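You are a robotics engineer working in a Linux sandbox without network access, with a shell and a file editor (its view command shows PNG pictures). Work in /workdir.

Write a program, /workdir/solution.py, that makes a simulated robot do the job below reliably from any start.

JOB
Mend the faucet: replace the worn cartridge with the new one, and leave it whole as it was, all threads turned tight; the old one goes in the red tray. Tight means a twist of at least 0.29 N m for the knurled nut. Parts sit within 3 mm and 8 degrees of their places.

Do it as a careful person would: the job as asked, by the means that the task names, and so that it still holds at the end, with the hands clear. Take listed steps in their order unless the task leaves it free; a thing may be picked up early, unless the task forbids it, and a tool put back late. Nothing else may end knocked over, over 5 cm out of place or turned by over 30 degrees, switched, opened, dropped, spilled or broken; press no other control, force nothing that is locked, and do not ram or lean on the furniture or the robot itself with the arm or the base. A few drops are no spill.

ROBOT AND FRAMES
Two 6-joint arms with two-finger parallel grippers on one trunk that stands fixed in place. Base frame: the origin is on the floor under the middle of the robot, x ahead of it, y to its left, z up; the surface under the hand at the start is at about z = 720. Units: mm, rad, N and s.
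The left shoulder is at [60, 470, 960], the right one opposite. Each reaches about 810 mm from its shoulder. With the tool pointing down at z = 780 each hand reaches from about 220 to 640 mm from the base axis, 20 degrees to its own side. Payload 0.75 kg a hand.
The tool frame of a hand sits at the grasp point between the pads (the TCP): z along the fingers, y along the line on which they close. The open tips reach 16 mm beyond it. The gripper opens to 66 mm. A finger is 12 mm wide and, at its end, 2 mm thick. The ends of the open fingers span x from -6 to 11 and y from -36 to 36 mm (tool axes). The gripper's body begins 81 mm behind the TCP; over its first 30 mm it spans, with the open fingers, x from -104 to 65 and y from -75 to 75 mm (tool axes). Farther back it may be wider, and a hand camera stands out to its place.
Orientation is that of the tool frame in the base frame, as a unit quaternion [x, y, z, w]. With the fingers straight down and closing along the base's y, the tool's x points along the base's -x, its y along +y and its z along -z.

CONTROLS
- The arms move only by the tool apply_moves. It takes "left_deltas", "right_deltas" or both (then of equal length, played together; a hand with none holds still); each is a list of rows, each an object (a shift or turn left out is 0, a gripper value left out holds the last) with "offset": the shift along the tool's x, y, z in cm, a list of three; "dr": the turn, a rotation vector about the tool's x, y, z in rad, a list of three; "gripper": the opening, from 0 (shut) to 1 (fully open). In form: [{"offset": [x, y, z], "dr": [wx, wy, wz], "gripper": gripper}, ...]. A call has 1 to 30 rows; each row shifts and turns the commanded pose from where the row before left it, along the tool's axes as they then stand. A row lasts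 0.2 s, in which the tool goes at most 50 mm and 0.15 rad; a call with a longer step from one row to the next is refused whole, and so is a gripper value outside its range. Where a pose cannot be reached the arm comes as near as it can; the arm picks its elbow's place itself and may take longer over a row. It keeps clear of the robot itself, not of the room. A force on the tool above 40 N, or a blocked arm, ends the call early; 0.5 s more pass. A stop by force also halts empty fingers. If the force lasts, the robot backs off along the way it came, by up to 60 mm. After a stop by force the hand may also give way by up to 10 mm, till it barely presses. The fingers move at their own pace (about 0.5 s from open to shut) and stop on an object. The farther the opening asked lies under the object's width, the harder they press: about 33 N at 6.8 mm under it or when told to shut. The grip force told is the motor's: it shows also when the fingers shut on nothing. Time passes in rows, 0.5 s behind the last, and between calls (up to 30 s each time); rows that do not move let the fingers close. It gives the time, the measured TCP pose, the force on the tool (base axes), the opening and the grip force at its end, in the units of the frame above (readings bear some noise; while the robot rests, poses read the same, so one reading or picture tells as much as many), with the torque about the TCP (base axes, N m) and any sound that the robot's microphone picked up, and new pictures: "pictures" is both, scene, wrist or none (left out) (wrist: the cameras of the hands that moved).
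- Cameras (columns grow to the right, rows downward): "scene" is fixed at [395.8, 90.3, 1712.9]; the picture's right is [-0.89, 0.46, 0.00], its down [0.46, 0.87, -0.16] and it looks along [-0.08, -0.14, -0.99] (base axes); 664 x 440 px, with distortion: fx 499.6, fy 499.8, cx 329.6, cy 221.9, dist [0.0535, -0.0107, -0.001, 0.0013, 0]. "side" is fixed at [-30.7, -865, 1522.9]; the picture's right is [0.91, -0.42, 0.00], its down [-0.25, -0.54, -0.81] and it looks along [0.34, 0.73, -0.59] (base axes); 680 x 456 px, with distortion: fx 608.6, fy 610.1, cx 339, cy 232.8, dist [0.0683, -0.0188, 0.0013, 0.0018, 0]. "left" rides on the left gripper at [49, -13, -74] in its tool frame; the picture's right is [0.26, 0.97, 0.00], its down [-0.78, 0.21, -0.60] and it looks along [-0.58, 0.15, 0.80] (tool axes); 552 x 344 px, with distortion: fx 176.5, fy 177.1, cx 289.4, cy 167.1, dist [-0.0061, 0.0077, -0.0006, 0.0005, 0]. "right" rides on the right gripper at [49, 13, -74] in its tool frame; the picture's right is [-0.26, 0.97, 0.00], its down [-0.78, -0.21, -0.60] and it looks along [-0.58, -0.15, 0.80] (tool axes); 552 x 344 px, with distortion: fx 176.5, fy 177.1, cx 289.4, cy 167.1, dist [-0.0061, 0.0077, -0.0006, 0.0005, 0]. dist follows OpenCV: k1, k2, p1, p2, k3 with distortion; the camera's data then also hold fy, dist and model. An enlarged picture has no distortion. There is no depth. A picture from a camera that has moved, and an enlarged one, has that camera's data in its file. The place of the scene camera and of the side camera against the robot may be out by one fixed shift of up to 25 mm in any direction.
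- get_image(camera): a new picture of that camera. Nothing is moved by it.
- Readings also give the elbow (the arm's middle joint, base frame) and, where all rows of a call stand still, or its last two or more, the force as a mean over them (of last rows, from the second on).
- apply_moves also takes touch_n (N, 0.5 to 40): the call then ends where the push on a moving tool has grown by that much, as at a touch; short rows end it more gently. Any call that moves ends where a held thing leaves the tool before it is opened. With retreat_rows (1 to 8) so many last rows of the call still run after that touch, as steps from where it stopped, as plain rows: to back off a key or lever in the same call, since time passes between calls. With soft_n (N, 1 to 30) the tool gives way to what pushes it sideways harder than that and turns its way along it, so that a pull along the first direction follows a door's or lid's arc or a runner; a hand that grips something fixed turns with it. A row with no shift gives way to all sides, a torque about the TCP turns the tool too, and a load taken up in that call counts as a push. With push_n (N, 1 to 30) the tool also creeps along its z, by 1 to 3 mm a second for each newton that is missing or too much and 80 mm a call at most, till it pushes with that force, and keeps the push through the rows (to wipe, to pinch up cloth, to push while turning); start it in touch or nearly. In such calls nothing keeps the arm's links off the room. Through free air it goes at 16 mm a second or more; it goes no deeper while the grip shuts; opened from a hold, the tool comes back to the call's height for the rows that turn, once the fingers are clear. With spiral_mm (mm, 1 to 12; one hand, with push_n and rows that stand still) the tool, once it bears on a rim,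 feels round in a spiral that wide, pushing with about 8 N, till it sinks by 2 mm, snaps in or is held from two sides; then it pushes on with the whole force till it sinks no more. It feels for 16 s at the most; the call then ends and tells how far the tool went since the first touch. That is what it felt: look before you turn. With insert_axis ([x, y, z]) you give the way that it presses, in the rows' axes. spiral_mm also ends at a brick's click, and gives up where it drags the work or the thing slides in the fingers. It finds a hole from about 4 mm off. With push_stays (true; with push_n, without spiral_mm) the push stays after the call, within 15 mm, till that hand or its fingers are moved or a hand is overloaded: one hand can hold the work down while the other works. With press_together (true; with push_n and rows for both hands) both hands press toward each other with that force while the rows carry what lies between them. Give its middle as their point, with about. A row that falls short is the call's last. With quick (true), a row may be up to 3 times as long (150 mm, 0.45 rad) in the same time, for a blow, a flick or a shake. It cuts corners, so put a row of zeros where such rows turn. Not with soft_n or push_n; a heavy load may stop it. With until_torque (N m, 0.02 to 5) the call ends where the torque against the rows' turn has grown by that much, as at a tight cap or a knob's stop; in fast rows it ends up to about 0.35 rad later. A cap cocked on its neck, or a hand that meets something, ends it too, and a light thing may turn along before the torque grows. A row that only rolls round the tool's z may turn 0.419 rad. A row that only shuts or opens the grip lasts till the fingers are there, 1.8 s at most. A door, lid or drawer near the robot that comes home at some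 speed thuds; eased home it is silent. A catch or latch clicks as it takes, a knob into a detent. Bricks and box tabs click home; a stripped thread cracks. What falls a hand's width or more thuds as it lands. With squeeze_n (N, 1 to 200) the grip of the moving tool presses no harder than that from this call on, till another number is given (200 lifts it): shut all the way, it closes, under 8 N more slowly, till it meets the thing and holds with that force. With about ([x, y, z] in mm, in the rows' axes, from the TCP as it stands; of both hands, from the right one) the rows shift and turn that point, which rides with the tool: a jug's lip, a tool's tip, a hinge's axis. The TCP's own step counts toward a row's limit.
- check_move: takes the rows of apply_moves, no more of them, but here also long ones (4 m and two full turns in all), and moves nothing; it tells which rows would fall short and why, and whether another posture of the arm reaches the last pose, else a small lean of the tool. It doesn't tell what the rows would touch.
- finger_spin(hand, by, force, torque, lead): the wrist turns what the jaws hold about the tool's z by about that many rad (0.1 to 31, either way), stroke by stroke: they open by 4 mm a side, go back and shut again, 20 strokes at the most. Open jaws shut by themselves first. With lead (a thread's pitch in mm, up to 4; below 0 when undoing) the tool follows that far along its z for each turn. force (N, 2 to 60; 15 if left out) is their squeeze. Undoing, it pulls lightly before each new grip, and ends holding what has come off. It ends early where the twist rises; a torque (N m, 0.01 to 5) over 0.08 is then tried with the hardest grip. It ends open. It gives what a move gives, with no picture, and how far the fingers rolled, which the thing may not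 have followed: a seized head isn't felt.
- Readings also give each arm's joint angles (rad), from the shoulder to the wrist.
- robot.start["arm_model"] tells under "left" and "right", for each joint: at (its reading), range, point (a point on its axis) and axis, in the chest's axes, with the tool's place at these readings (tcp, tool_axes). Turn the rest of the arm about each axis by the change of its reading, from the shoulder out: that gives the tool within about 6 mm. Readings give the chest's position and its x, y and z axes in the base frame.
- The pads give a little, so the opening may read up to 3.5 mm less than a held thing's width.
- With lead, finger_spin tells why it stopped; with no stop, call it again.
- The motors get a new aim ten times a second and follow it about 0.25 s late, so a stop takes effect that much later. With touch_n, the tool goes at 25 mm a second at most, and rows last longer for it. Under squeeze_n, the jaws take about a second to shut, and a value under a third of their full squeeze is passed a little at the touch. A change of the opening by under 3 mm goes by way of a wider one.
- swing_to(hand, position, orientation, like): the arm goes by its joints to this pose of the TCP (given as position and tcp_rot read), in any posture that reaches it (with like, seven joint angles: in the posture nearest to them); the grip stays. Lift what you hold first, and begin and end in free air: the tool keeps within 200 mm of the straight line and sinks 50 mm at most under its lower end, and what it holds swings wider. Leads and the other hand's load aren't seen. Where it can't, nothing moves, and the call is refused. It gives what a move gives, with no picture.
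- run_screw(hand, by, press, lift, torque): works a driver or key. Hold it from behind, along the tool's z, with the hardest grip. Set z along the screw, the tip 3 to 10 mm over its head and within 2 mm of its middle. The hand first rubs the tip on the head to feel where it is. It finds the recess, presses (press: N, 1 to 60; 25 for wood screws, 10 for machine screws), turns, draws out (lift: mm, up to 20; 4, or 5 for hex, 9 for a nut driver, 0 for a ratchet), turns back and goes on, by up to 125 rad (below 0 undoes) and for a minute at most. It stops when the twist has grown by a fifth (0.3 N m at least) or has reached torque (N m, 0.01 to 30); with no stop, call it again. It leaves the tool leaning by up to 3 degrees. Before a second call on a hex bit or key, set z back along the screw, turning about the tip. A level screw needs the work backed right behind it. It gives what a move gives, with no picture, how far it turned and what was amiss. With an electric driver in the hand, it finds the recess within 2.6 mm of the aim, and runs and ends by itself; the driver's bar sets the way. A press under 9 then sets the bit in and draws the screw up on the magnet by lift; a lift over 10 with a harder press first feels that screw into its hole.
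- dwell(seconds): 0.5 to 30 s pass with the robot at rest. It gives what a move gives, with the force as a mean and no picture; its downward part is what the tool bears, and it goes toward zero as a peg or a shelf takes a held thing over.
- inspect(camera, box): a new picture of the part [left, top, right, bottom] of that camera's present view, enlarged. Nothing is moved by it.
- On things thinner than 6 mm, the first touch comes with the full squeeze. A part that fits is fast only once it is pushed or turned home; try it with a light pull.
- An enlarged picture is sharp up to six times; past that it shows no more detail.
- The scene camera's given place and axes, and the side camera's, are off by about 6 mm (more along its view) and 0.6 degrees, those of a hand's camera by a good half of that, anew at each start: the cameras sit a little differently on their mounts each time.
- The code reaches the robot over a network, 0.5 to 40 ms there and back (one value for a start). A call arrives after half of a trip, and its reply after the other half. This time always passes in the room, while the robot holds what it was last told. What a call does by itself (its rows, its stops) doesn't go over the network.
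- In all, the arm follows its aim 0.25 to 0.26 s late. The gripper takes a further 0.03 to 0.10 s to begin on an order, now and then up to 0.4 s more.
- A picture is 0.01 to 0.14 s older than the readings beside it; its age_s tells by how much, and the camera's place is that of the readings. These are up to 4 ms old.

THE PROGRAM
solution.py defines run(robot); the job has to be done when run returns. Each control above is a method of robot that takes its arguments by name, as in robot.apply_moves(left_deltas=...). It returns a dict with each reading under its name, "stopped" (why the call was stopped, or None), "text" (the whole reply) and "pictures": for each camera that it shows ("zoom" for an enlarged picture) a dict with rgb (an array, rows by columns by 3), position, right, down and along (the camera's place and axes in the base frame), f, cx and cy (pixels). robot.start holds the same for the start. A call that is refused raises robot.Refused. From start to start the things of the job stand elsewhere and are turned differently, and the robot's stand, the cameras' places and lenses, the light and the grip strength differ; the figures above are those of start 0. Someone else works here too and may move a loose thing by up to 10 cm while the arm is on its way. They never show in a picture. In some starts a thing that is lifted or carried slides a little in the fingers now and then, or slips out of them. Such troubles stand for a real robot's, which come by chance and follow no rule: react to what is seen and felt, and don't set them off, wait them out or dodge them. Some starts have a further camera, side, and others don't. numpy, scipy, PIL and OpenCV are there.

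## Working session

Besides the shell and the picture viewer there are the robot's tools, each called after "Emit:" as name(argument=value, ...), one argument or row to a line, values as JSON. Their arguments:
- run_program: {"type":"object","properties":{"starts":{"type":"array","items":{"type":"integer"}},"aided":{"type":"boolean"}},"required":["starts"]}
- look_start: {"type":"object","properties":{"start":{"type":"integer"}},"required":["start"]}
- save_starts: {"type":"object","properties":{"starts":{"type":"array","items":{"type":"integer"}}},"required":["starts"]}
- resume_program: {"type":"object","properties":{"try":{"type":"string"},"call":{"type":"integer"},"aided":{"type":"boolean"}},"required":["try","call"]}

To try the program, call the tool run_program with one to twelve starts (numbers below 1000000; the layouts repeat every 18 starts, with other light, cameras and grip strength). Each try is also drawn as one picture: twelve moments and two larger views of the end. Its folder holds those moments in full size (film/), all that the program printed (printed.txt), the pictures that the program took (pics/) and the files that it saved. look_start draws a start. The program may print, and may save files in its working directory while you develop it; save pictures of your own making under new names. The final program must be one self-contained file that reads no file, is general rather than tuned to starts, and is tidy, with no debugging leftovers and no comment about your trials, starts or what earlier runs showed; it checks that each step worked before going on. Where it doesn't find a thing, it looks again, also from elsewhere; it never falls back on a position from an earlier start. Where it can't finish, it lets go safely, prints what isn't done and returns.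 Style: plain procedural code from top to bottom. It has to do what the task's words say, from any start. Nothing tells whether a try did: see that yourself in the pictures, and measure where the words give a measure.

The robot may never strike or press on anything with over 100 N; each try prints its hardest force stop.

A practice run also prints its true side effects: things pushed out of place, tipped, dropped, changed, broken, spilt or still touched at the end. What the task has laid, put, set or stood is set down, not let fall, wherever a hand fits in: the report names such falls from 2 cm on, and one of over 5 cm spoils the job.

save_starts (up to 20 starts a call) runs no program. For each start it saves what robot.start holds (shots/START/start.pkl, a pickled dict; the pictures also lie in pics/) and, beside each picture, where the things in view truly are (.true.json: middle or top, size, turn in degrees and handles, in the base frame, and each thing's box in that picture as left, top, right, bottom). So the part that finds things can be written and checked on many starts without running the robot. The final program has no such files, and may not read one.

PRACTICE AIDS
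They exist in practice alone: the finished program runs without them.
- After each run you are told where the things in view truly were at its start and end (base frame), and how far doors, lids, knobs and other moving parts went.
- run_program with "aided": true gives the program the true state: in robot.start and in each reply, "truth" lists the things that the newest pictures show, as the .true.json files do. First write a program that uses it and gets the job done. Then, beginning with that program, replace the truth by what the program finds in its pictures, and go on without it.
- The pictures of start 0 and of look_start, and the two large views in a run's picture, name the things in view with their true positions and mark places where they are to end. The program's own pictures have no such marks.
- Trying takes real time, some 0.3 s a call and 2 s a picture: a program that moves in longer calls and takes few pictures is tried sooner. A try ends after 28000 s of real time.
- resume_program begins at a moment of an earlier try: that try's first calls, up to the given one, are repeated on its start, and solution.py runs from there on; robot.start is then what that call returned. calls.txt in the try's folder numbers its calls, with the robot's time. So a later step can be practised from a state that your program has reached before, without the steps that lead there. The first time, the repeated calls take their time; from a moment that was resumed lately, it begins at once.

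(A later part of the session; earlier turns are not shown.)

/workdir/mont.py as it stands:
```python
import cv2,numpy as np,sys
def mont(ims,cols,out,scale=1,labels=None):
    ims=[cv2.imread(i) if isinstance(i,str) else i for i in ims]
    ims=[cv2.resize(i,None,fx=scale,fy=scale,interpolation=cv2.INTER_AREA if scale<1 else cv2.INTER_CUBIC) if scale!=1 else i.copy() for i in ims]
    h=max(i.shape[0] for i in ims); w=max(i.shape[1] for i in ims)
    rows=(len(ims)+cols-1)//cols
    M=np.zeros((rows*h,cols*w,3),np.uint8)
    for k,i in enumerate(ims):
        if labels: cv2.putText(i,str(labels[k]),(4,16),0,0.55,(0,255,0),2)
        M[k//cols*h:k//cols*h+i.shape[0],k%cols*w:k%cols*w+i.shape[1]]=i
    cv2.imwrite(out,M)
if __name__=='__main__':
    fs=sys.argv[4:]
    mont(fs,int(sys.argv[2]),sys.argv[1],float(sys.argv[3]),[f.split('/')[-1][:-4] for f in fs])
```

```bash
cd /workdir; cut -c1-260 runs/003_start0/printed.txt; python3 -c "
import pickle,json,glob
for i in [18, 19, 20, 21, 30, 34, 100, 101, 102, 103, 1000, 1001, 5002, 5003, 77777, 77778, 500000, 500001, 900004, 900005]:
    th={}
    for f in glob.glob(f'shots/{i}/pics/*.true.json'):
        for t in json.load(open(f))['things']: th[t['name']]=t
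    s=pickle.load(open(f'shots/{i}/start.pkl','rb'))
    print(i,i%18,s['pictures']['scene']['position'],s['pictures']['side']['position'],[(th[n]['centre'][:2],th[n]['yaw']) for n in ('dome cover','new cartridge','red tray')])
"; python3 mont.py v/a.png 3 1 runs/003_start0/pics/0[0-9][1-9]*.png runs/003_start0/pics/0[1-9]0*.png 2>&1 | tail -1; ls runs/003_start0/pics/*.png
```

```text
/workdir/runs/003_start0 ['.link', 'solution.py', 'printed.txt', 'pics'] 2
2.7 2.0 [ 300.  330. 1012.] err [ 0.1 -1.7 -2.2] [-0.11  0.34  0.  ] [11.5, -8.0, 5.3] [0.2, 0.18, -0.01] None [0.531, -0.244, 0.0, 2.002, 0.005, 1.389, 0.529]
t: 2.0
left_position: [300.1, 328.3, 1009.8]
left_tcp_rot: [0.0, 1.0, -0.001, -0.003]
left_contact_force: [11.5, -8.0, 5.3]
left_wrist_torque: [0.2, 0.18, -0.01]
left_width: 66.1
left_grip_force: 0.0
left_joint angles: [0.531, -0.244, 0.0, 2.002, 0.005, 1.389, 0.529]
left_elbow: [47.1, 476.9, 1266.1]
right_position: [438.0, -271.4, 1013.2]
right_tcp_rot: [-0.001, 1.0, -0.002, -0.005]
right_contact_force: [-2.7, -1.8, -1.4]
right_wrist_torque: [-0.04, -0.14, 0.04]
right_width: 66.1
right_grip_force: 0.1
right_joint angles: [0.483, 0.244, 0.0, 1.407, 0.002, 1.503, 0.482]
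right_elbow: [174.9, -409.0, 1236.8]
left joints allow a turn about the tool's z of: [3.491, -2.443]
chest position: [0.1, -0.2, 959.9]
chest axes: [[1.0, 0.0, 0.0], [0.0, 1.0, 0.0], [0.0, 0.0, 1.0]]
dict_keys(['stopped', 'text', 't', 'left_position', 'left_tcp_rot', 'left_contact_force', 'left_wrist_torque', 'left_width', 'left_grip_force', 'left_joint angles', 'left_elbow', 'right_position', 'right_tcp_rot', 'right_contact_force', 'right_wrist_torque', '
2.4 3.5 [445. -86. 980.] err [ 0.5 -2.6  5.8] [0.11 0.   0.  ] [-21.3, -21.8, -9.0] [0.26, -0.1, 0.08] None [0.78, 0.735, 0.0, 0.691, 0.002, 1.714, 0.78]
t: 3.5
left_position: [299.3, 329.7, 1009.3]
left_tcp_rot: [-0.001, 1.0, -0.001, -0.004]
left_contact_force: [11.0, -8.1, 4.1]
left_wrist_torque: [0.25, 0.16, -0.02]
left_width: 66.1
left_grip_force: 0.1
left_joint angles: [0.525, -0.248, 0.0, 2.007, 0.007, 1.389, 0.527]
left_elbow: [46.1, 478.2, 1264.9]
right_position: [445.5, -88.6, 985.8]
right_tcp_rot: [0.0, 1.0, 0.001, 0.0]
right_contact_force: [-21.3, -21.8, -9.0]
right_wrist_torque: [0.26, -0.1, 0.08]
right_width: 66.1
right_grip_force: 0.0
right_joint angles: [0.78, 0.735, 0.0, 0.691, 0.002, 1.714, 0.78]
right_elbow: [235.0, -298.0, 1142.9]
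right joints allow a turn about the tool's z of: [2.269, -3.84]
chest position: [0.1, -0.2, 959.9]
chest axes: [[1.0, 0.0, 0.0], [0.0, 1.0, 0.0], [0.0, 0.0, 1.0]]
0.8 4.2 [445. -86. 980.] err [ 1.3 -1.4  5.8] [ 0.11  0.   -0.11] [-23.3, -22.7, -10.3] [0.31, -0.17, 0.09] None [0.78, 0.742, 0.0, 0.681, 0.002, 1.719, 0.78]
0.8 4.9 [445. -86. 980.] err [ 1.4 -1.3  5.9] [ 0.11  0.   -0.11] [-21.6, -21.6, -9.5] [0.32, -0.14, 0.04] None [0.78, 0.742, 0.0, 0.679, 0.002, 1.719, 0.78]
0.8 5.6 [445. -86. 980.] err [ 1.4 -1.2  5.9] [ 0.11 -0.11  0.  ] [-20.9, -21.4, -8.4] [0.31, -0.15, 0.05] None [0.78, 0.742, 0.0, 0.679, 0.002, 1.719, 0.78]
t: 9.1
left_position: [299.0, 330.3, 1008.8]
left_tcp_rot: [-0.002, 1.0, -0.001, -0.005]
left_contact_force: [8.7, -5.8, 2.1]
left_mean force: [9.56, -6.5, 2.28]
left_wrist_torque: [0.15, 0.11, 0.0]
left_width: 66.1
left_grip_force: 0.2
left_joint angles: [0.525, -0.25, 0.0, 2.011, 0.007, 1.389, 0.527]
left_elbow: [46.1, 478.2, 1264.9]
right_position: [446.4, -86.8, 986.1]
right_tcp_rot: [0.0, 1.0, 0.001, 0.001]
right_contact_force: [-15.5, -16.5, -5.6]
right_mean force: [-17.75, -18.2, -7.05]
right_wrist_torque: [0.24, -0.09, 0.03]
right_width: 66.1
right_grip_force: 0.1
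right_joint angles: [0.78, 0.744, 0.0, 0.675, 0.002, 1.719, 0.78]
right_elbow: [235.2, -295.8, 1141.0]
chest position: [0.1, -0.2, 959.9]
chest axes: [[1.0, 0.0, 0.0], [0.0, 1.0, 0.0], [0.0, 0.0, 1.0]]
1.7 10.1 [445. -86. 930.] err [ 1.8 -0.7  1.6] [-0.11  0.23 -0.11] [11.3, 11.4, 5.4] [-0.12, 0.24, 0.0] None [0.78, 0.735, 0.0, 0.873, 0.002, 1.538, 0.78]
0.8 10.8 [446. -86. 930.] err [ 0.8 -0.8  0.4] [-0.11  0.11 -0.11] [11.0, 10.9, 5.5] [-0.19, 0.3, -0.01] None [0.78, 0.735, 0.0, 0.876, 0.002, 1.532, 0.78]
1.1 11.5 [447. -86. 930.] err [-0.2 -0.8  0.3] [-0.11  0.11 -0.11] [-7.6, -7.3, -1.2] [0.09, 0.06, 0.02] None [0.78, 0.737, 0.0, 0.876, 0.002, 1.532, 0.78]
0.8 12.2 [448. -86. 930.] err [-0.7 -0.1  1.6] [ 0.    0.   -0.11] [-20.3, -21.1, -5.7] [0.28, -0.16, -0.03] None [0.78, 0.737, 0.0, 0.871, 0.0, 1.536, 0.78]
0.8 12.9 [449. -86. 930.] err [-1.1  0.5  2.9] [ 0.11  0.   -0.11] [-20.8, -21.0, -4.9] [0.3, -0.21, 0.0] None [0.78, 0.738, 0.0, 0.864, 0.0, 1.539, 0.78]
0.8 13.6 [450. -86. 930.] err [-1.8  0.4  3. ] [ 0.11  0.   -0.11] [-18.4, -17.1, -4.2] [0.23, -0.13, -0.03] None [0.78, 0.738, 0.0, 0.862, 0.0, 1.539, 0.78]
0.8 14.3 [451. -86. 930.] err [-1.1  0.2  1.7] [ 0.11  0.   -0.23] [-22.4, -20.8, -5.7] [0.28, -0.18, -0.07] None [0.778, 0.745, 0.0, 0.853, 0.0, 1.541, 0.78]
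0.9 15.0 [450. -86. 930.] err [0.  0.2 1.8] [ 0.    0.   -0.23] [-15.8, -15.6, -3.6] [0.25, -0.19, -0.01] None [0.778, 0.745, 0.0, 0.853, 0.0, 1.543, 0.78]
0.8 15.8 [449. -86. 930.] err [1.1 0.2 1.6] [ 0.11 -0.11 -0.23] [9.2, 9.3, 6.5] [-0.19, 0.29, 0.01] None [0.778, 0.745, 0.0, 0.853, 0.0, 1.541, 0.78]
0.5 16.5 [448. -86. 930.] err [2.  0.2 1.4] [ 0.11 -0.11 -0.23] [8.8, 8.1, 5.6] [-0.17, 0.29, -0.01] None [0.778, 0.745, 0.0, 0.855, 0.0, 1.539, 0.78]
1.2 17.2 [447. -86. 930.] err [2.9 0.2 1.2] [ 0.    0.   -0.23] [9.9, 7.8, 5.7] [-0.12, 0.25, 0.03] None [0.778, 0.745, 0.0, 0.855, 0.0, 1.539, 0.78]
0.8 17.9 [446. -86. 930.] err [ 3.5 -0.3  0.1] [ 0.    0.   -0.23] [11.0, 9.7, 6.0] [-0.2, 0.31, 0.02] None [0.778, 0.745, 0.0, 0.859, 0.0, 1.539, 0.78]
0.8 18.6 [445. -86. 930.] err [ 2.9 -0.1 -2.4] [-0.23  0.23 -0.11] [12.6, 10.3, 6.0] [-0.21, 0.31, 0.01] None [0.78, 0.745, 0.0, 0.869, 0.0, 1.534, 0.782]
0.8 19.3 [444. -86. 930.] err [ 1.9  0.  -5.3] [-0.46  0.46 -0.11] [16.0, 14.7, 4.4] [-0.2, 0.29, 0.04] None [0.782, 0.745, 0.0, 0.878, 0.0, 1.531, 0.784]
0.8 20.0 [443. -86. 930.] err [ 2.5  0.3 -5.5] [-0.46  0.46 -0.11] [14.6, 14.2, 5.5] [-0.18, 0.33, 0.04] None [0.784, 0.745, 0.0, 0.88, 0.0, 1.529, 0.785]
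0.8 20.7 [442. -86. 930.] err [  1.8  -1.8 -11.9] [-0.92  0.8  -0.11] [19.2, 18.6, 3.3] [-0.2, 0.3, 0.03] None [0.784, 0.744, 0.0, 0.902, -0.002, 1.517, 0.785]
0.8 21.4 [441. -86. 930.] err [  1.2  -1.1 -14.3] [-1.15  0.8  -0.11] [21.2, 20.1, 3.2] [-0.15, 0.29, 0.03] None [0.787, 0.744, 0.0, 0.911, -0.003, 1.511, 0.789]
1.0 22.2 [440. -86. 930.] err [  1.   -1.  -15.7] [-1.26  0.92 -0.11] [22.3, 21.3, 2.2] [-0.19, 0.3, 0.04] None [0.789, 0.744, 0.0, 0.916, -0.003, 1.508, 0.791]
1.3 22.9 [439. -86. 930.] err [  1.4  -0.6 -15.7] [-1.26  0.92 -0.11] [15.5, 15.3, -0.7] [0.05, 0.11, 0.06] None [0.791, 0.742, 0.0, 0.918, -0.003, 1.508, 0.792]
0.9 23.6 [439. -86. 931.] err [  1.4  -0.6 -16.6] [-1.26  0.92 -0.11] [18.7, 18.9, 0.3] [0.13, 0.03, 0.02] None [0.791, 0.742, 0.0, 0.918, -0.003, 1.508, 0.792]
0.8 24.3 [439. -86. 932.] err [  0.7  -1.  -17.2] [-1.37  1.03 -0.11] [5.7, 4.4, -4.6] [0.32, -0.2, 0.04] None [0.791, 0.742, 0.0, 0.918, -0.003, 1.513, 0.792]
0.8 25.0 [439. -86. 933.] err [  0.5  -1.2 -18. ] [-1.49  1.15 -0.11] [8.6, 6.7, -5.1] [0.3, -0.17, 0.07] None [0.791, 0.742, 0.0, 0.918, -0.003, 1.515, 0.792]
0.8 25.7 [439. -86. 934.] err [  0.5  -1.2 -18.7] [-1.37  1.03 -0.11] [7.5, 7.5, -4.9] [0.31, -0.2, 0.02] None [0.791, 0.74, 0.0, 0.918, -0.003, 1.515, 0.792]
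0.8 26.4 [439. -86. 935.] err [  0.6  -1.1 -19.4] [-1.37  1.03 -0.11] [10.2, 8.8, -3.3] [0.33, -0.2, 0.04] None [0.791, 0.74, 0.0, 0.918, -0.003, 1.515, 0.792]
0.8 27.2 [439. -86. 936.] err [ -0.1  -1.6 -20. ] [-1.6   1.15 -0.11] [5.5, 5.8, -5.1] [0.31, -0.16, 0.02] None [0.792, 0.74, 0.0, 0.916, -0.003, 1.518, 0.792]
0.8 27.9 [439. -86. 937.] err [ -0.2  -1.6 -19.2] [-1.49  1.15 -0.11] [9.5, 9.9, -4.2] [0.35, -0.17, 0.04] None [0.792, 0.737, 0.0, 0.916, -0.003, 1.52, 0.792]
1.2 28.6 [439. -86. 938.] err [ -1.   -2.3 -19.9] [-1.72  1.26 -0.11] [-1.2, -2.4, -9.1] [0.31, -0.16, 0.06] None [0.792, 0.737, 0.0, 0.916, -0.005, 1.525, 0.792]
2.5 30.3 [445. -86. 930.] err [-1.6 -0.4 -3.5] [-0.79  0.42 -0.33] [-10.6, -9.0, -2.9] [-0.31, 0.19, -0.04] None [0.787, 0.737, 0.0, 0.887, -0.005, 1.534, 0.007]
3.5 32.0 [445. -86. 930.] err [ 0.   0.6 -1.4] [-0.49  0.16 -0.4 ] [-11.8, -11.1, -2.6] [-0.03, 0.06, -0.03] None [0.787, 0.737, 0.0, 0.88, -0.005, 1.532, -0.777]
1.9 33.2 [445. -86. 930.] err [ 0.2  0.6 -1.3] [-0.41 -0.08 -0.16] [-8.6, -7.8, -1.3] [-0.15, 0.21, 0.0] None [0.787, 0.738, 0.0, 0.878, -0.005, 1.532, -0.782]
3.2 36.1 [445. -86. 930.] err [ 0.6  0.8 -2.6] [-0.34 -0.11  0.57] [13.9, 12.8, 4.9] [-0.22, 0.3, 0.01] None [0.785, 0.737, 0.0, 0.883, -0.003, 1.524, 0.777]
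2.8 39.0 [445. -86. 930.] err [ 0.8  0.4 -2.7] [-0.49 -0.16  0.32] [4.3, 3.1, 2.4] [-0.01, 0.14, 0.01] None [0.785, 0.737, 0.0, 0.883, -0.007, 1.524, 2.351]
{'stopped': None, 'text': 'right hand would fall short: row 1 (row 1: the arm is stretched; short by 250.0 mm and 0.0 rad; no clear posture reaches the last pose from here)', 'right hand would fall short': 'row 1 (row 1: the arm is stretched; short by 250.0 mm
18 0 [  87.4  -36.4 1693.1] [ 202.1 -723.1 1774. ] [([445.0, -86.0], -90.0), ([328.0, -149.0], -115.0), ([351.0, 254.0], -74.0)]
19 1 [  51.6  163.3 1654.2] [ 732.9  380.6 1556.6] [([445.0, -36.0], -90.0), ([285.0, -169.0], 55.0), ([348.0, 283.0], -117.0)]
runs/003_start0/pics/000_left.png
runs/003_start0/pics/000_right.png
runs/003_start0/pics/000_scene.png
runs/003_start0/pics/000_side.png
runs/003_start0/pics/002_right.png
runs/003_start0/pics/008_right.png
runs/003_start0/pics/039_right.png
runs/003_start0/pics/040_right.png
runs/003_start0/pics/040_scene.png
runs/003_start0/pics/041_zoom.png
runs/003_start0/pics/042_right.png
runs/003_start0/pics/044_right.pngTraceback (most recent call last):
  File "<string>", line 8, in <module>
    print(i,i%18,s['pictures']['scene']['position'],s['pictures']['side']['position'],[(th[n]['centre'][:2],th[n]['yaw']) for n in ('dome cover','new cartridge','red tray')])
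                                                                                        ~~^^^
KeyError: 'red tray'
```

```bash
cd /workdir; python3 -c "
import pickle,json,glob
for i in [18, 19, 20, 21, 30, 34, 100, 101, 102, 103, 1000, 1001, 5002, 5003, 77777, 77778, 500000, 500001, 900004, 900005]:
    th={}
    for f in glob.glob(f'shots/{i}/pics/*.true.json'):
        for t in json.load(open(f))['things']: th[t['name']]=t
    s=pickle.load(open(f'shots/{i}/start.pkl','rb'))
    print(i,i%18,s['pictures']['scene']['position'],s['pictures']['side']['position'],[(th[n]['centre'][:2],th[n]['yaw']) for n in ('dome cover','new cartridge') if n in th])
"; cd runs/003_start0/pics; python3 ../../../mont.py ../../../v/a.png 3 1 002_right.png 008_right.png 039_right.png 040_right.png 041_zoom.png 042_right.png 044_right.png 040_scene.png; cat ../calls.txt | head -12
```

```text
18 0 [  87.4  -36.4 1693.1] [ 202.1 -723.1 1774. ] [([445.0, -86.0], -90.0), ([328.0, -149.0], -115.0)]
19 1 [  51.6  163.3 1654.2] [ 732.9  380.6 1556.6] [([445.0, -36.0], -90.0), ([285.0, -169.0], 55.0)]
20 2 [  37.6   11.3 2055.4] [ 222.3 -604.1 1316.3] [([395.0, -36.0], -90.0), ([513.0, -166.0], -83.0)]
21 3 [ -17.3   78.2 1962.7] [-325.1 -508.7 1630.1] [([395.0, -86.0], -90.0), ([284.0, -101.0], 93.0)]
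30 12 [ 226.6 -102.5 1699.4] [ -66.5 1067.5 1544.9] [([445.0, 64.0], -90.0), ([293.0, -103.0], 161.0)]
34 16 [ -90.3   16.4 1999.9] [ 654.2 -402.8 1494.5] [([445.0, 14.0], -90.0), ([450.0, -254.0], -77.0)]
100 10 [ 167.5  132.3 1698.5] [  88.6 1067.2 1498.3] [([395.0, -36.0], -90.0), ([461.0, -184.0], -14.0)]
101 11 [ 245.5  -42.2 1685.9] [ 288.4 -643.  1335.1] [([495.0, -86.0], -90.0), ([556.0, -274.0], 89.0)]
102 12 [  23.5  137.4 2050.5] [ -89.9  811.3 1795.2] [([445.0, 64.0], -90.0), ([293.0, -103.0], 161.0)]
103 13 [ 255.4  -21.7 1687.1] [ 125.5 -930.1 1455.4] [([445.0, -86.0], -90.0), ([487.0, -236.0], 176.0)]
1000 10 [ 443.7  274.6 1685.9] [-256.8 -398.3 1135.5] [([395.0, -36.0], -90.0), ([461.0, -184.0], -14.0)]
1001 11 [ 281.8  -46.6 1692.3] [ 393.1 -617.7 1397.3] [([495.0, -86.0], -90.0), ([556.0, -273.0], 89.0)]
5002 16 [ 175.2 -648.7 1297.5] [ 186.7  750.6 1297.6] [([445.0, 14.0], -90.0), ([450.0, -254.0], -77.0)]
5003 17 [  82.1 -111.9 1645.4] [-348.6  559.9 1611.8] [([395.0, -136.0], -90.0), ([468.0, -249.0], 162.0)]
77777 17 [  67.4   99.8 1643.7] [ 280.5 -993.3 1465. ] [([395.0, -136.0], -90.0), ([468.0, -249.0], 162.0)]
77778 0 [ 131.6  -48.  1698. ] [ 233.1 -853.6 1628.3] [([445.0, -86.0], -90.0), ([328.0, -149.0], -115.0)]
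500000 14 [ 133.9  104.  1687.8] [ 236.1 -649.  1352.8] [([395.0, -86.0], -90.0), ([336.0, -223.0], 16.0)]
500001 15 [ 219.4  -70.2 1728.4] [ 574.9  636.4 1470. ] [([445.0, -86.0], -90.0), ([307.0, -203.0], -90.0)]
900004 4 [-115.8  -59.2 1960.9] [-166.1 -423.6 1328.5] [([445.0, -86.0], -90.0), ([386.0, -237.0], -1.0)]
900005 5 [ 157.9  111.9 1651.4] [ 655.5 -790.5 1590.7] [([445.0, -86.0], -90.0), ([450.0, -217.0], 179.0)]
1 2.0 s apply_moves
2 3.5 s apply_moves
3 4.2 s apply_moves
4 4.9 s apply_moves
5 5.6 s apply_moves
6 9.1 s dwell
7 10.1 s apply_moves
8 10.8 s apply_moves
9 11.5 s apply_moves
10 12.2 s apply_moves
11 12.9 s apply_moves
12 13.6 s apply_moves
```

View /workdir/v/a.png

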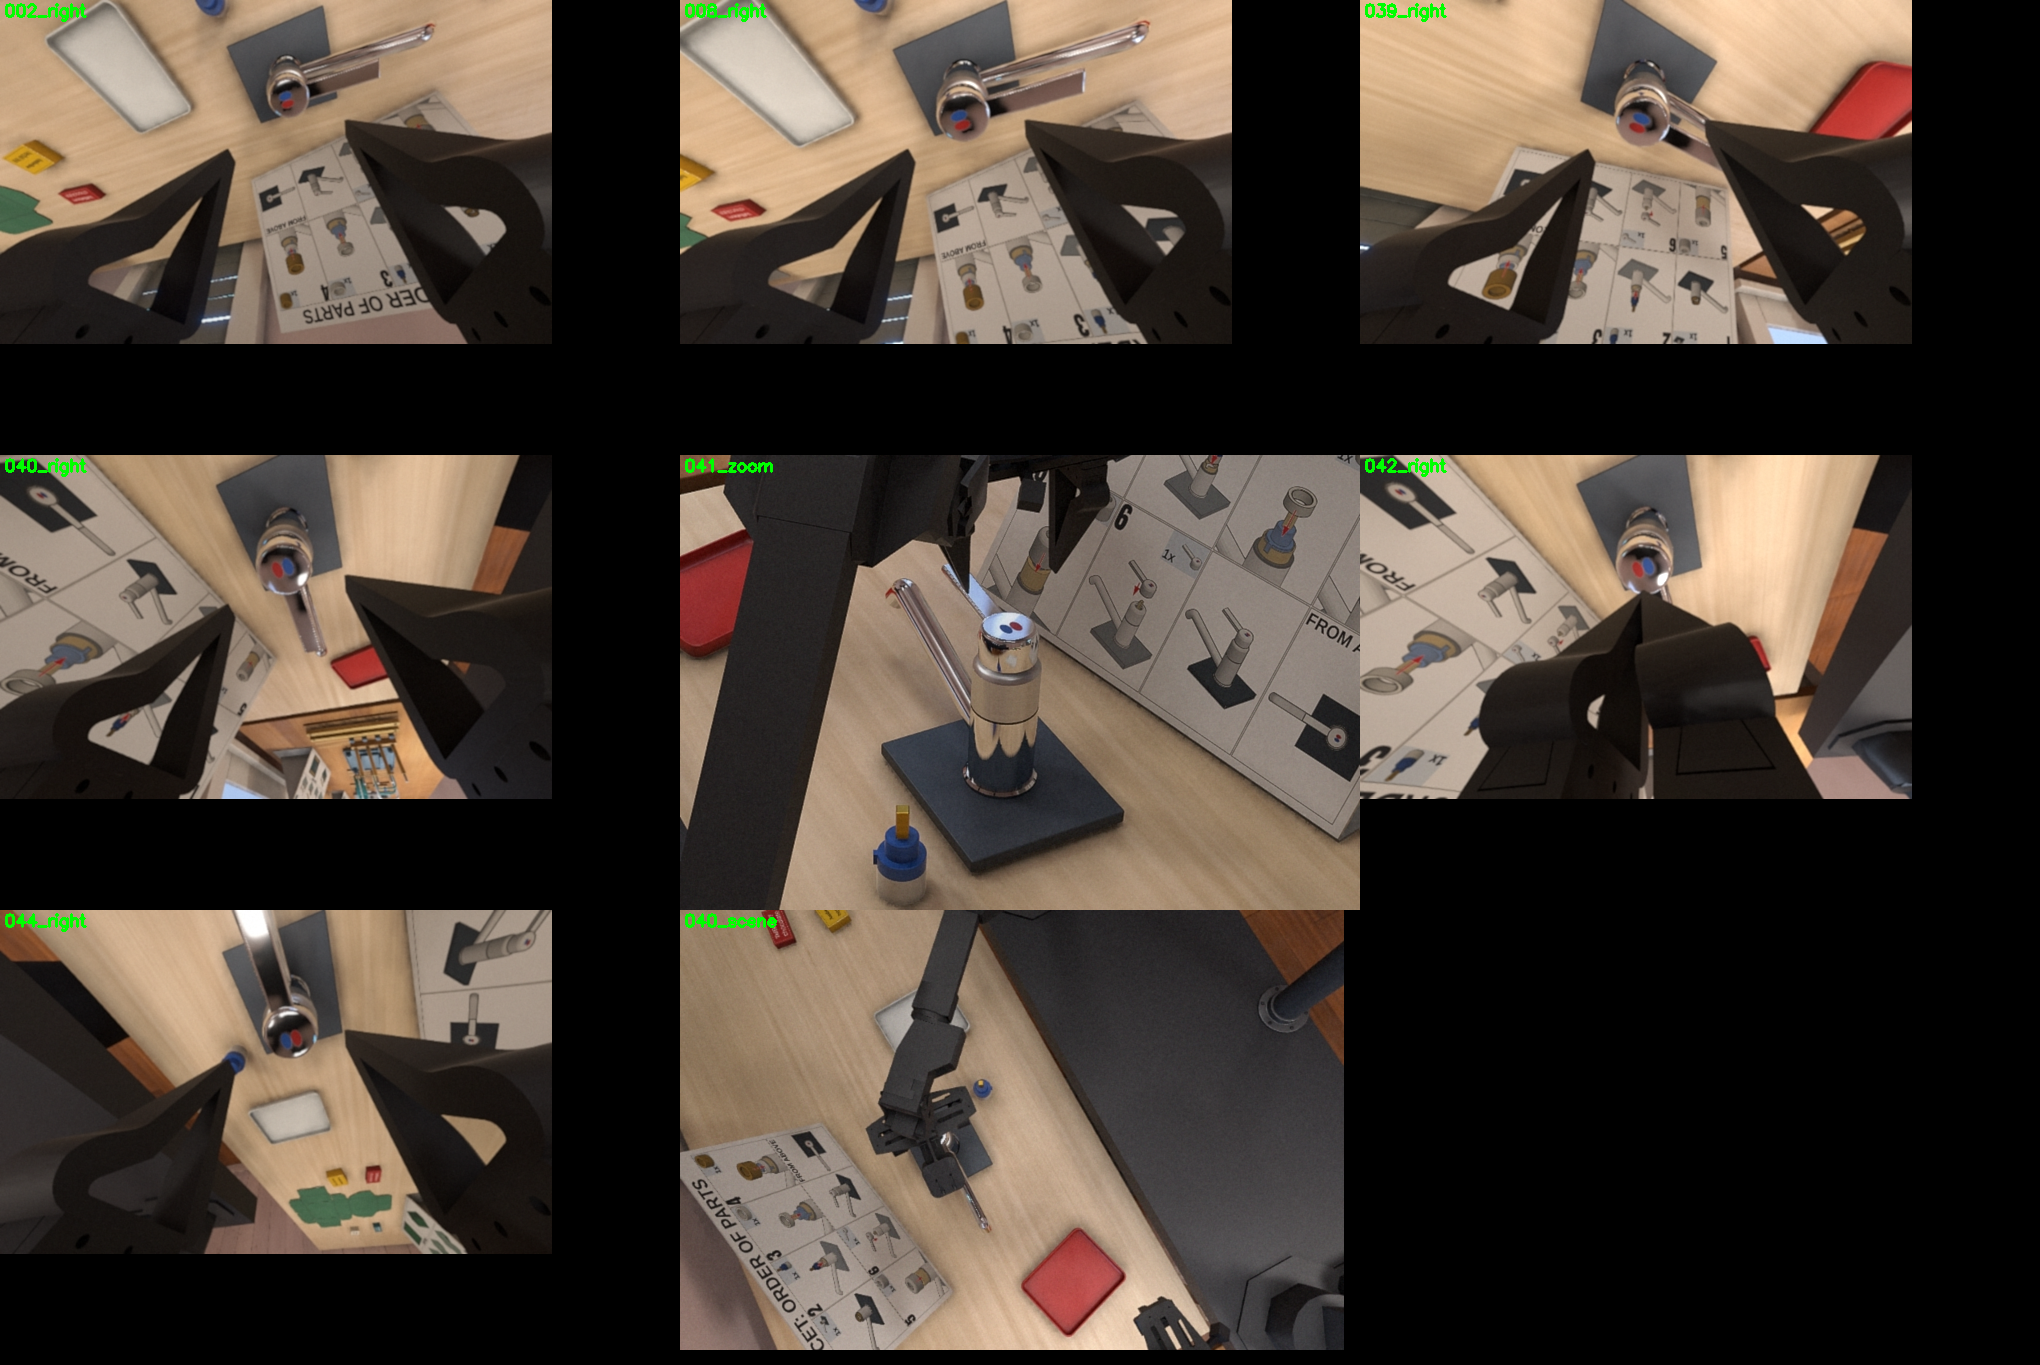

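```bash
cd /workdir; mkdir -p src; cat > kin.py <<'E'
import numpy as np
from scipy.spatial.transform import Rotation as Rot
J6=[0,1,3,4,5,6]
def rot(v): return Rot.from_rotvec(v).as_matrix()
def fk(m,q,chest=np.array([0,0,960.])):
    R=np.eye(3); t=np.zeros(3); ax=[];pt=[]
    for k,j in enumerate(J6):
        a=np.array(m['axis'][j]);a=a/np.linalg.norm(a); p=np.array(m['point'][j])
        ax.append(R@a); pt.append(R@p+t)
        Q=rot(a*(q[k]-m['at'][j])); t=t+R@(p-Q@p); R=R@Q
    p=R@np.array(m['tcp'])+t; T=R@Rot.from_matrix(np.array(m['tool_axes']).T).as_matrix()
    J=np.array([np.r_[np.cross(a,p-c),a] for a,c in zip(ax,pt)]).T
    return p+chest,T,J
def ik(m,p,R,q):
    q=np.array(q,float)
    for i in range(30):
        p0,R0,J=fk(m,q); e=np.r_[p-p0,Rot.from_matrix(R@R0.T).as_rotvec()]
        d=np.linalg.solve(J,e); q+=d*min(1,.3/(abs(d).max()+1e-12))
        if abs(d).max()<1e-7:break
    return q
E
python3 -c "
from kin import *
import pickle,re
np.set_printoptions(suppress=True,linewidth=200,precision=1)
m=pickle.load(open('shots/0/start.pkl','rb'))['arm_model']['right']
for l in open('runs/003_start0/printed.txt'):
    if ' err ' in l and '-86' in l:
        a=[np.array([float(x) for x in re.split('[ ,]+',s.strip())]) for s in re.findall(r'\[([^\]]*)\]',l)]
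        q=a[5][J6]; qc=ik(m,a[0],np.diag([-1.,1,-1]),q)
        print(a[0],qc*1000,(q-qc)*1000,a[3],fk(m,q)[0]-a[0]-a[1], fk(m,q)[2].T@np.r_[a[3]/1000,a[4]])
"
```

```text
[445. -86. 980.] [ 784.   740.4  702.     0.6 1699.8  783.2] [ -4.   -5.4 -11.    1.4  14.2  -3.2] [-21.3 -21.8  -9. ] [-0.   0.4  0.4] [-0.2  3.8  7.2  0.   5.8 -0.1]
[445. -86. 980.] [ 784.   740.4  702.     0.6 1699.8  783.2] [ -4.    1.6 -21.    1.4  19.2  -3.2] [-23.3 -22.7 -10.3] [-0.3 -0.3 -0.4] [ 0.2  4.4  7.8  0.2  6.2 -0.1]
[445. -86. 980.] [ 784.   740.4  702.     0.6 1699.8  783.2] [ -4.    1.6 -23.    1.4  19.2  -3.2] [-21.6 -21.6  -9.5] [-0.2 -0.1  0.1] [-0.   4.   7.2  0.1  5.8 -0. ]
[445. -86. 980.] [ 784.   740.4  702.     0.6 1699.8  783.2] [ -4.    1.6 -23.    1.4  19.2  -3.2] [-20.9 -21.4  -8.4] [-0.2 -0.2  0.1] [-0.2  3.5  6.8  0.   5.7 -0. ]
[445. -86. 930.] [ 784.   728.7  890.3    0.6 1523.2  783.2] [ -4.    6.3 -17.3   1.4  14.8  -3.2] [11.3 11.4  5.4] [-0.1 -0.3  0.2] [ 0.1 -3.1 -4.7  0.1 -2.9 -0. ]
[446. -86. 930.] [ 782.7  732.3  883.7    0.6 1526.2  781.9] [-2.7  2.7 -7.7  1.4  5.8 -1.9] [11.  10.9  5.5] [0.3 0.2 0.5] [-0.  -3.1 -4.6  0.1 -2.7  0. ]
[447. -86. 930.] [ 781.4  736.   877.1    0.6 1529.2  780.6] [-1.4  1.  -1.1  1.4  2.8 -0.6] [-7.6 -7.3 -1.2] [ 0.3  0.2 -0.5] [ 0.1  1.   2.6  0.1  2.1 -0. ]
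[448. -86. 930.] [ 780.1  739.7  870.3    0.6 1532.2  779.3] [-0.1 -2.7  0.7 -0.6  3.8  0.7] [-20.3 -21.1  -5.7] [ 0.2 -0.6 -0.3] [-0.4  3.6  7.6 -0.1  5.5  0. ]
[449. -86. 930.] [ 778.8  743.4  863.5    0.6 1535.3  778. ] [ 1.2 -5.4  0.5 -0.6  3.7  2. ] [-20.8 -21.   -4.9] [ 0.2 -0.6 -0.1] [-0.2  3.1  7.3  0.   5.5  0. ]
[450. -86. 930.] [ 777.5  747.2  856.6    0.6 1538.4  776.7] [ 2.5 -9.2  5.4 -0.6  0.6  3.3] [-18.4 -17.1  -4.2] [ 0.2 -0.2  0.4] [0.4 2.7 6.2 0.2 4.8 0. ]
[451. -86. 930.] [ 776.3  751.   849.7    0.6 1541.6  775.4] [ 1.7 -6.   3.3 -0.6 -0.6  4.6] [-22.4 -20.8  -5.7] [0.2 0.1 0.6] [0.4 3.6 7.7 0.3 5.8 0.1]
[450. -86. 930.] [ 777.5  747.2  856.6    0.6 1538.4  776.7] [ 0.5 -2.2 -3.6 -0.6  4.6  3.3] [-15.8 -15.6  -3.6] [-0.2 -0.2  0.5] [-0.   2.3  5.4  0.   4.1  0. ]
[449. -86. 930.] [ 778.8  743.4  863.5    0.6 1535.3  778. ] [ -0.8   1.6 -10.5  -0.6   5.7   2. ] [9.2 9.3 6.5] [0.  0.1 0.7] [ 0.1 -3.6 -4.3  0.1 -2.3 -0. ]
[448. -86. 930.] [ 780.1  739.7  870.3    0.6 1532.2  779.3] [ -2.1   5.3 -15.3  -0.6   6.8   0.7] [8.8 8.1 5.6] [0.1 0.1 0.3] [-0.2 -3.1 -3.8  0.  -2.1  0. ]
[447. -86. 930.] [ 781.4  736.   877.1    0.6 1529.2  780.6] [ -3.4   9.  -22.1  -0.6   9.8  -0.6] [9.9 7.8 5.7] [0.2 0.1 0.5] [-0.7 -3.2 -4.1 -0.2 -2.2 -0. ]
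[446. -86. 930.] [ 782.7  732.3  883.7    0.6 1526.2  781.9] [ -4.7  12.7 -24.7  -0.6  12.8  -1.9] [11.   9.7  6. ] [0.  0.  0.4] [-0.4 -3.4 -4.5 -0.1 -2.6 -0. ]
[445. -86. 930.] [ 784.   728.7  890.3    0.6 1523.2  783.2] [ -4.   16.3 -21.3  -0.6  10.8  -1.2] [12.6 10.3  6. ] [ 0.1 -0.2 -0.1] [-0.8 -3.4 -4.9 -0.2 -2.9 -0. ]
[444. -86. 930.] [ 785.3  725.1  896.9    0.6 1520.3  784.5] [ -3.3  19.9 -18.9  -0.6  10.7  -0.5] [16.  14.7  4.4] [ 0.3 -0.5  0.1] [-0.4 -2.8 -5.6 -0.1 -4.  -0. ]
[443. -86. 930.] [ 786.6  721.5  903.3    0.6 1517.4  785.8] [ -2.6  23.5 -23.3  -0.6  11.6  -0.8] [14.6 14.2  5.5] [-0.  -0.  -0.3] [-0.1 -3.4 -5.7  0.1 -3.7 -0. ]
[442. -86. 930.] [ 787.9  718.   909.7    0.6 1514.6  787.1] [-3.9 26.  -7.7 -2.6  2.4 -2.1] [19.2 18.6  3.3] [0.3 0.1 0.1] [-0.2 -2.6 -6.6 -0.  -5.  -0. ]
[441. -86. 930.] [ 789.2  714.5  916.     0.6 1511.7  788.4] [-2.2 29.5 -5.  -3.6 -0.7  0.6] [21.2 20.1  3.2] [ 0.3 -0.1 -0.2] [-0.4 -2.7 -7.2 -0.1 -5.5 -0. ]
[440. -86. 930.] [ 790.5  711.   922.3    0.6 1508.9  789.7] [-1.5 33.  -6.3 -3.6 -0.9  1.3] [22.3 21.3  2.2] [ 0.3  0.2 -0.3] [-0.4 -2.3 -7.3 -0.1 -5.8 -0. ]
[439. -86. 930.] [ 791.9  707.6  928.5    0.6 1506.2  791. ] [ -0.9  34.4 -10.5  -3.6   1.8   1. ] [15.5 15.3 -0.7] [-0.1  0.3  0.2] [-0.1 -0.6 -4.7  0.1 -4.3 -0.1]
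[439. -86. 931.] [ 791.9  707.3  925.7    0.6 1509.3  791. ] [-0.9 34.7 -7.7 -3.6 -1.3  1. ] [18.7 18.9  0.3] [-0.1  0.3  0.1] [ 0.  -1.4 -6.2  0.1 -5.4 -0. ]
[439. -86. 932.] [ 791.9  707.   922.9    0.6 1512.4  791. ] [-0.9 35.  -4.9 -3.6  0.6  1. ] [ 5.7  4.4 -4.6] [-0.1 -0.  -0.2] [-0.5  1.8 -0.6 -0.1 -1.8 -0. ]
[439. -86. 933.] [ 791.9  706.7  920.1    0.6 1515.5  791. ] [-0.9 35.3 -2.1 -3.6 -0.5  1. ] [ 8.6  6.7 -5.1] [-0.2 -0.1 -0.4] [-0.7  1.9 -1.3 -0.2 -2.5 -0.1]
[439. -86. 934.] [ 791.9  706.4  917.2    0.6 1518.6  791. ] [-0.9 33.6  0.8 -3.6 -3.6  1. ] [ 7.5  7.5 -4.9] [-0.1 -0.1  0.4] [-0.   1.8 -1.3  0.1 -2.5 -0. ]
[439. -86. 935.] [ 791.9  706.2  914.4    0.6 1521.7  791. ] [-0.9 33.8  3.6 -3.6 -6.7  1. ] [10.2  8.8 -3.3] [-0.2 -0.2  0.1] [-0.5  0.8 -2.4 -0.1 -3.1 -0. ]
[439. -86. 936.] [ 791.9  705.9  911.5    0.6 1524.9  791. ] [ 0.1 34.1  4.5 -3.6 -6.9  1. ] [ 5.5  5.8 -5.1] [0.  0.6 0.3] [ 0.1  2.1 -0.6  0.1 -2.  -0. ]
[439. -86. 937.] [ 791.9  705.7  908.5    0.6 1528.   791. ] [ 0.1 31.3  7.5 -3.6 -8.   1. ] [ 9.5  9.9 -4.2] [-0.1  0.4  0.1] [ 0.2  1.3 -2.2  0.2 -3.1 -0. ]
[439. -86. 938.] [ 791.9  705.5  905.6    0.6 1531.2  791. ] [ 0.1 31.5 10.4 -5.6 -6.2  1. ] [-1.2 -2.4 -9.1] [ 0.3  0.1 -0.2] [-0.4  4.7  2.9 -0.1  0.1 -0.1]
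[445. -86. 930.] [ 784.   728.7  890.3    0.6 1523.2  783.2] [   3.     8.3   -3.3   -5.6   10.8 -776.2] [-10.6  -9.   -2.9] [-0.  -0.3 -0. ] [0.6 2.4 4.2 0.2 3.1 0. ]
[445. -86. 930.] [ 784.   728.7  890.3    0.6 1523.2  783.2] [    3.      8.3   -10.3    -5.6     8.8 -1560.2] [-11.8 -11.1  -2.6] [-0.4  0.  -0. ] [0.2 2.  4.3 0.1 3.3 0. ]
[445. -86. 930.] [ 784.   728.7  890.3    0.6 1523.2  783.2] [    3.      9.3   -12.3    -5.6     8.8 -1565.2] [-8.6 -7.8 -1.3] [-0.3  0.3 -0.1] [ 0.3  1.3  3.1  0.2  2.6 -0. ]
[445. -86. 930.] [ 784.   728.7  890.3    0.6 1523.2  783.2] [ 1.   8.3 -7.3 -3.6  0.8 -6.2] [13.9 12.8  4.9] [ 0.3 -0.1  0.3] [-0.4 -2.9 -5.1 -0.1 -3.4 -0. ]
[445. -86. 930.] [ 784.   728.7  890.3    0.6 1523.2  783.2] [   1.     8.3   -7.3   -7.6    0.8 1567.8] [4.3 3.1 2.4] [ 0.6 -0.4  0.4] [-0.4 -1.4 -1.7 -0.1 -0.9 -0. ]
```

```bash
cd /workdir; cat > dev.py <<'E'
import numpy as np, cv2, json, glob, pickle
from scipy.spatial.transform import Rotation as Rot
from scipy.ndimage import map_coordinates
from scipy.optimize import least_squares
from mont import mont
np.set_printoptions(suppress=True,linewidth=200,precision=2)
def load(f):
    f=f.replace('.png','')
    p=json.load(open(f+'.json')); p={k:(np.array(v) if isinstance(v,list) else v) for k,v in p.items()}
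    p['rgb']=cv2.imread(f+'.png')[:,:,::-1].copy(); return p
def rot(v): return Rot.from_rotvec(v).as_matrix()
def campose(p):
    T=np.eye(4); T[:3,:3]=Rot.from_matrix(np.array([p['right'],p['down'],p['along']]).T).as_matrix(); T[:3,3]=p['position']; return T
def proj(p,T,X):
    c=(X-T[:3,3])@T[:3,:3]; x,y=c[...,0]/c[...,2],c[...,1]/c[...,2]
    if 'dist' in p:
        k1,k2,p1,p2,k3=p['dist']; r=x*x+y*y; s=1+r*(k1+r*(k2+r*k3))
        x,y=x*s+2*p1*x*y+p2*(r+2*x*x),y*s+p1*(r+2*y*y)+2*p2*x*y
    return np.stack([p['cx']+p['f']*x,p['cy']+p.get('fy',p['f'])*y],-1)
E
cat > t1.py <<'E'
from dev import *
ims=[]
for n in ['002','008','039','040','042','044']:
    p=load(f'runs/003_start0/pics/{n}_right'); T0=campose(p)
    C=np.array([[380,-161,730],[510,-161,730],[510,-11,730],[380,-11,730.]])
    s=np.linspace(.05,.95,40)[:,None]
    X=np.concatenate([C[i]*(1-s)+C[(i+1)%4]*s for i in range(4)]); Tn=np.concatenate([np.tile((C[(i+1)%4]-C[i])/100,(40,1)) for i in range(4)])
    g=p['rgb'][:,:,0].astype(float)
    def Tx(x):
        T=T0.copy(); T[:3,:3]=rot(x[3:])@T0[:3,:3]; T[:3,3]+=x[:3]; return T
    x=np.zeros(6)
    for rng in (20,12,6,3,3):
        u=proj(p,Tx(x),X); t=proj(p,Tx(x),X+Tn)-u; t/=np.linalg.norm(t,axis=1)[:,None]; nn=np.c_[-t[:,1],t[:,0]]
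        nn*=np.sign(((u-u.mean(0))*nn).sum(1))[:,None]
        o=np.arange(-rng,rng+.01,.1)
        f=lambda d:map_coordinates(g,[u[:,1,None]+nn[:,1,None]*(o+d),u[:,0,None]+nn[:,0,None]*(o+d)],order=3,mode='nearest')
        sc=(f(1)-f(-1))*(f(-3)>50)*(f(-3)<115)*(f(3)>140); k=sc.argmax(1); e=u+nn*o[k][:,None]; ok=(sc.max(1)>30)&(e[:,1]>2)
        r=least_squares(lambda x:np.r_[((proj(p,Tx(x),X)-e)*nn).sum(1)[ok],x[:3]/100,x[3:]],x,loss='cauchy',f_scale=rng/10,x_scale=[1,1,1,.01,.01,.01]); x=r.x
    T=Tx(x); cam_in_tool=np.array([[-0.26,.97,0],[-.78,-.21,-.6],[-.58,-.15,.8]]); tcp=cam_in_tool@-np.array([49,13,-74.])
    print(n,ok.sum(),x[:3],np.degrees(x[3:]),'tcp err',(T[:3,:3]-T0[:3,:3])@tcp+x[:3],np.median(abs(r.fun)))
    im=p['rgb'][:,:,::-1].copy()
    cv2.polylines(im,[proj(p,T0,C).astype(int)],True,(0,0,255));
    for a in e[ok]: cv2.circle(im,tuple(a.round().astype(int)),0,(0,255,0))
    ims.append(im[:172,160:400])
mont(ims,3,'v/a.png',2)
E
python3 t1.py
```

```text
002 134 [-6.3  -0.37 -4.02] [ 1.63 -1.29 -3.3 ] tcp err [-5.4  -1.13 -3.28] 0.09588671483683944
008 112 [-3.09 11.25 -2.82] [ 0.07 -0.82 -3.23] tcp err [-2.84  8.58 -2.13] 0.06811456947983077
039 113 [-7.97  2.68 -5.05] [ 1.62 -1.13 -3.69] tcp err [-4.97  1.86 -3.49] 0.07522716041011297
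040 86 [ 0.1   1.34 -4.12] [ 1.12  0.9  -3.48] tcp err [ 1.89  1.93 -3.38] 0.09795017439756977
042 104 [-8.32 -1.1  -5.36] [ 1.73 -0.85 -3.26] tcp err [-4.43  0.26 -3.65] 0.09500017763195355
044 104 [-99.25   2.92 -31.39] [  1.4  -22.2   -2.74] tcp err [-72.55   4.7  -32.18] 0.19601599150200638
```

View /workdir/v/a.png

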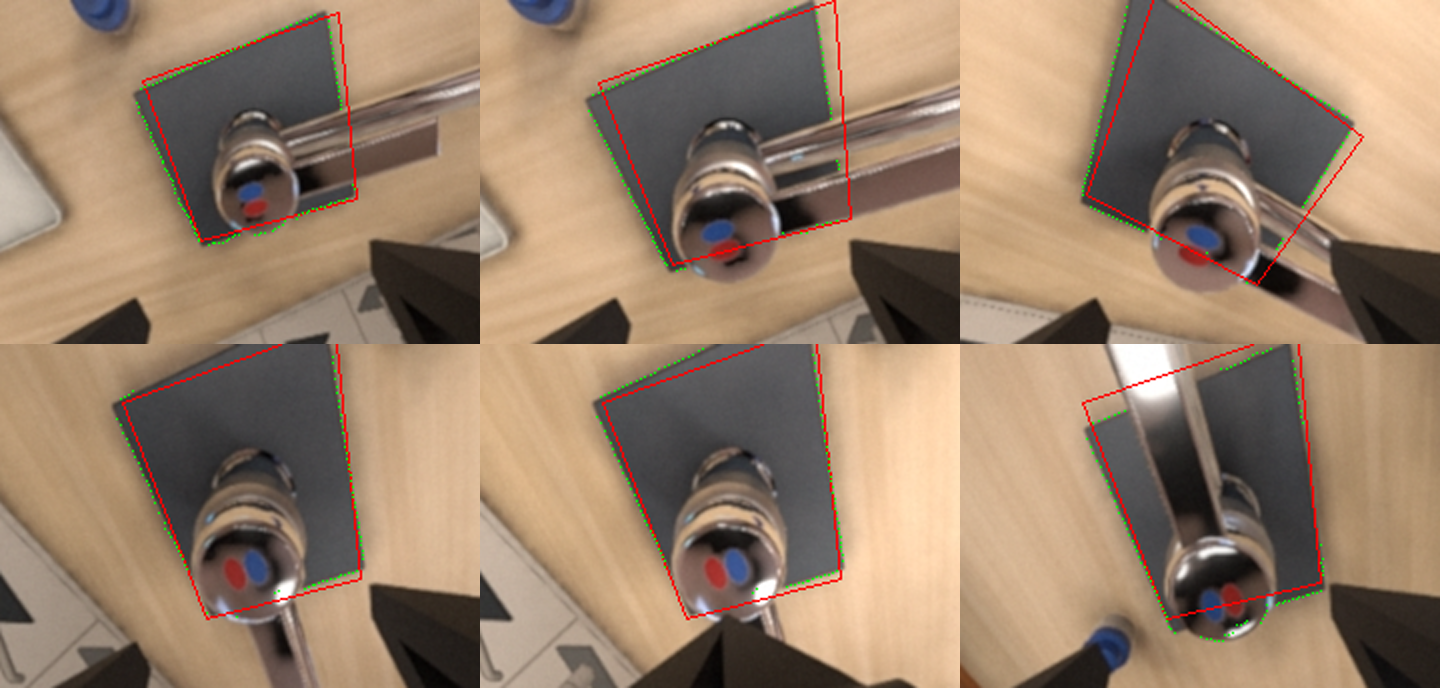

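```bash
cd /workdir; cat > exp_base.py <<'E'
import pickle,time
np.set_printoptions(suppress=True,linewidth=220,precision=1)
A=lambda *a:np.array(a,float)
def D(yaw): return Rot.from_euler('z',yaw,degrees=True).as_matrix()@np.diag([-1.,1,-1])
G={}
def init(robot):
    s=robot.start; G['robot']=robot; G['r']=s; G['log']=[]
    G['m']=s.get('arm_model')
    G['cmd']={h:[np.array(s[h+'_position'],float),Rot.from_quat(s[h+'_tcp_rot']).as_matrix()] for h in('left','right')}
def sync(h):
    s=G['r']; G['cmd'][h]=[np.array(s[h+'_position'],float),Rot.from_quat(s[h+'_tcp_rot']).as_matrix()]
def show(h,r,tag=''):
    G['r']=r; p,R=G['cmd'][h]
    Rm=Rot.from_quat(r[h+'_tcp_rot']).as_matrix(); q=np.array(r[h+'_joint angles'])[J6]
    try: dq=(q-ik(G['m'][h],p,R,q))*1000
    except Exception: dq=q*0
    print(tag,r['t'],p,'e',r[h+'_position']-p,np.degrees(Rot.from_matrix(Rm@R.T).as_rotvec()),'dq',dq.round().astype(int),'F',np.round(r[h+'_contact_force']).astype(int),r[h+'_wrist_torque'],r[h+'_width'],r[h+'_grip_force'],r['stopped'] or '',[(k,v) for k,v in r.items() if not k.startswith(('left','right','chest')) and k not in('t','text','stopped','pictures','truth')] or '')
def path(h,poses,g=None,tag='',**kw):
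    p0,R0=G['cmd'][h]; rows=[]
    for p,R in poses:
        row={'offset':(R0.T@(p-p0)/10).tolist(),'dr':Rot.from_matrix(R0.T@R).as_rotvec().tolist()}
        if g is not None: row['gripper']=g
        rows.append(row); p0,R0=p,R
    r=G['robot'].apply_moves(**{h+'_deltas':rows},**kw); G['cmd'][h]=[np.array(p0,float),R0]
    show(h,r,tag); return r
def go(h,p=None,R=None,g=None,step=40,**kw):
    p0,R0=G['cmd'][h]; p=p0 if p is None else p; R=R0 if R is None else R
    rv=Rot.from_matrix(R0.T@R).as_rotvec()
    n=int(max(1,np.ceil(np.linalg.norm(p-p0)/step),np.ceil(np.linalg.norm(rv)/.14)))
    return path(h,[(p0+(p-p0)*i/n,R0@rot(rv*i/n)) for i in range(1,n+1)],g,**kw)
def zoom(cam,P,half):
    robot=G['robot']
    if cam in('left','right'):
        s=robot.start; p=s['pictures'][cam]; R0=Rot.from_quat(s[cam+'_tcp_rot']).as_matrix(); r=G['r']; R=Rot.from_quat(r[cam+'_tcp_rot']).as_matrix()
        P=R0@R.T@(P-np.array(r[cam+'_position']))+s[cam+'_position']
    p=robot.start['pictures'][cam]; H,W=p['rgb'].shape[:2]
    d=np.array(P)-p['position']; z=d@p['along']; u=p['cx']+p['f']*d@p['right']/z; v=p['cy']+p['f']*d@p['down']/z; h=half*p['f']/z
    return robot.inspect(camera=cam,box=[max(0,int(u-h)),max(0,int(v-h)),min(W,int(u+h)),min(H,int(v+h))])
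def truth(r):
    for t in r.get('truth',[]):
        if any(k in t['name'] for k in('cartr','handle','dome','nut','ring','washer','spacer')): print('   T',t['name'],t['centre'],t['size'],t['yaw'],t['tilt'],t['foot_top_z'])
E
cat kin.py exp_base.py > solution.py; cat >> solution.py <<'E'
def run(robot):
    init(robot); h='right'
    go('left',A(300,330,1012),D(0))
    P=A(445,-86,960)
    go(h,P+[0,0,30],D(90))
    for i in range(2): go(h)
    for step in (40,3):
      for d in ([0,0,-30],[0,0,-20],[0,0,20],[0,0,30],[-15,-15,0],[15,15,0],[15,-15,0],[-15,15,0]):
        go(h,G['cmd'][h][0]+d,step=step,tag='mv')
        go(h); 
    go(h,P)
    for d in ([0,0,-2],[0,0,2],[-.5,.5,0],[.5,-.5,0]):
        for i in range(8): go(h,G['cmd'][h][0]+d,tag='sm')
    for i in range(3): show(h,robot.dwell(seconds=3),'dw')
    r=robot.swing_to(hand=h,position=P.tolist(),orientation=Rot.from_matrix(D(90)).as_quat().tolist()); show(h,r,'swing')
    go(h)
E
```

```text
(no output)
```

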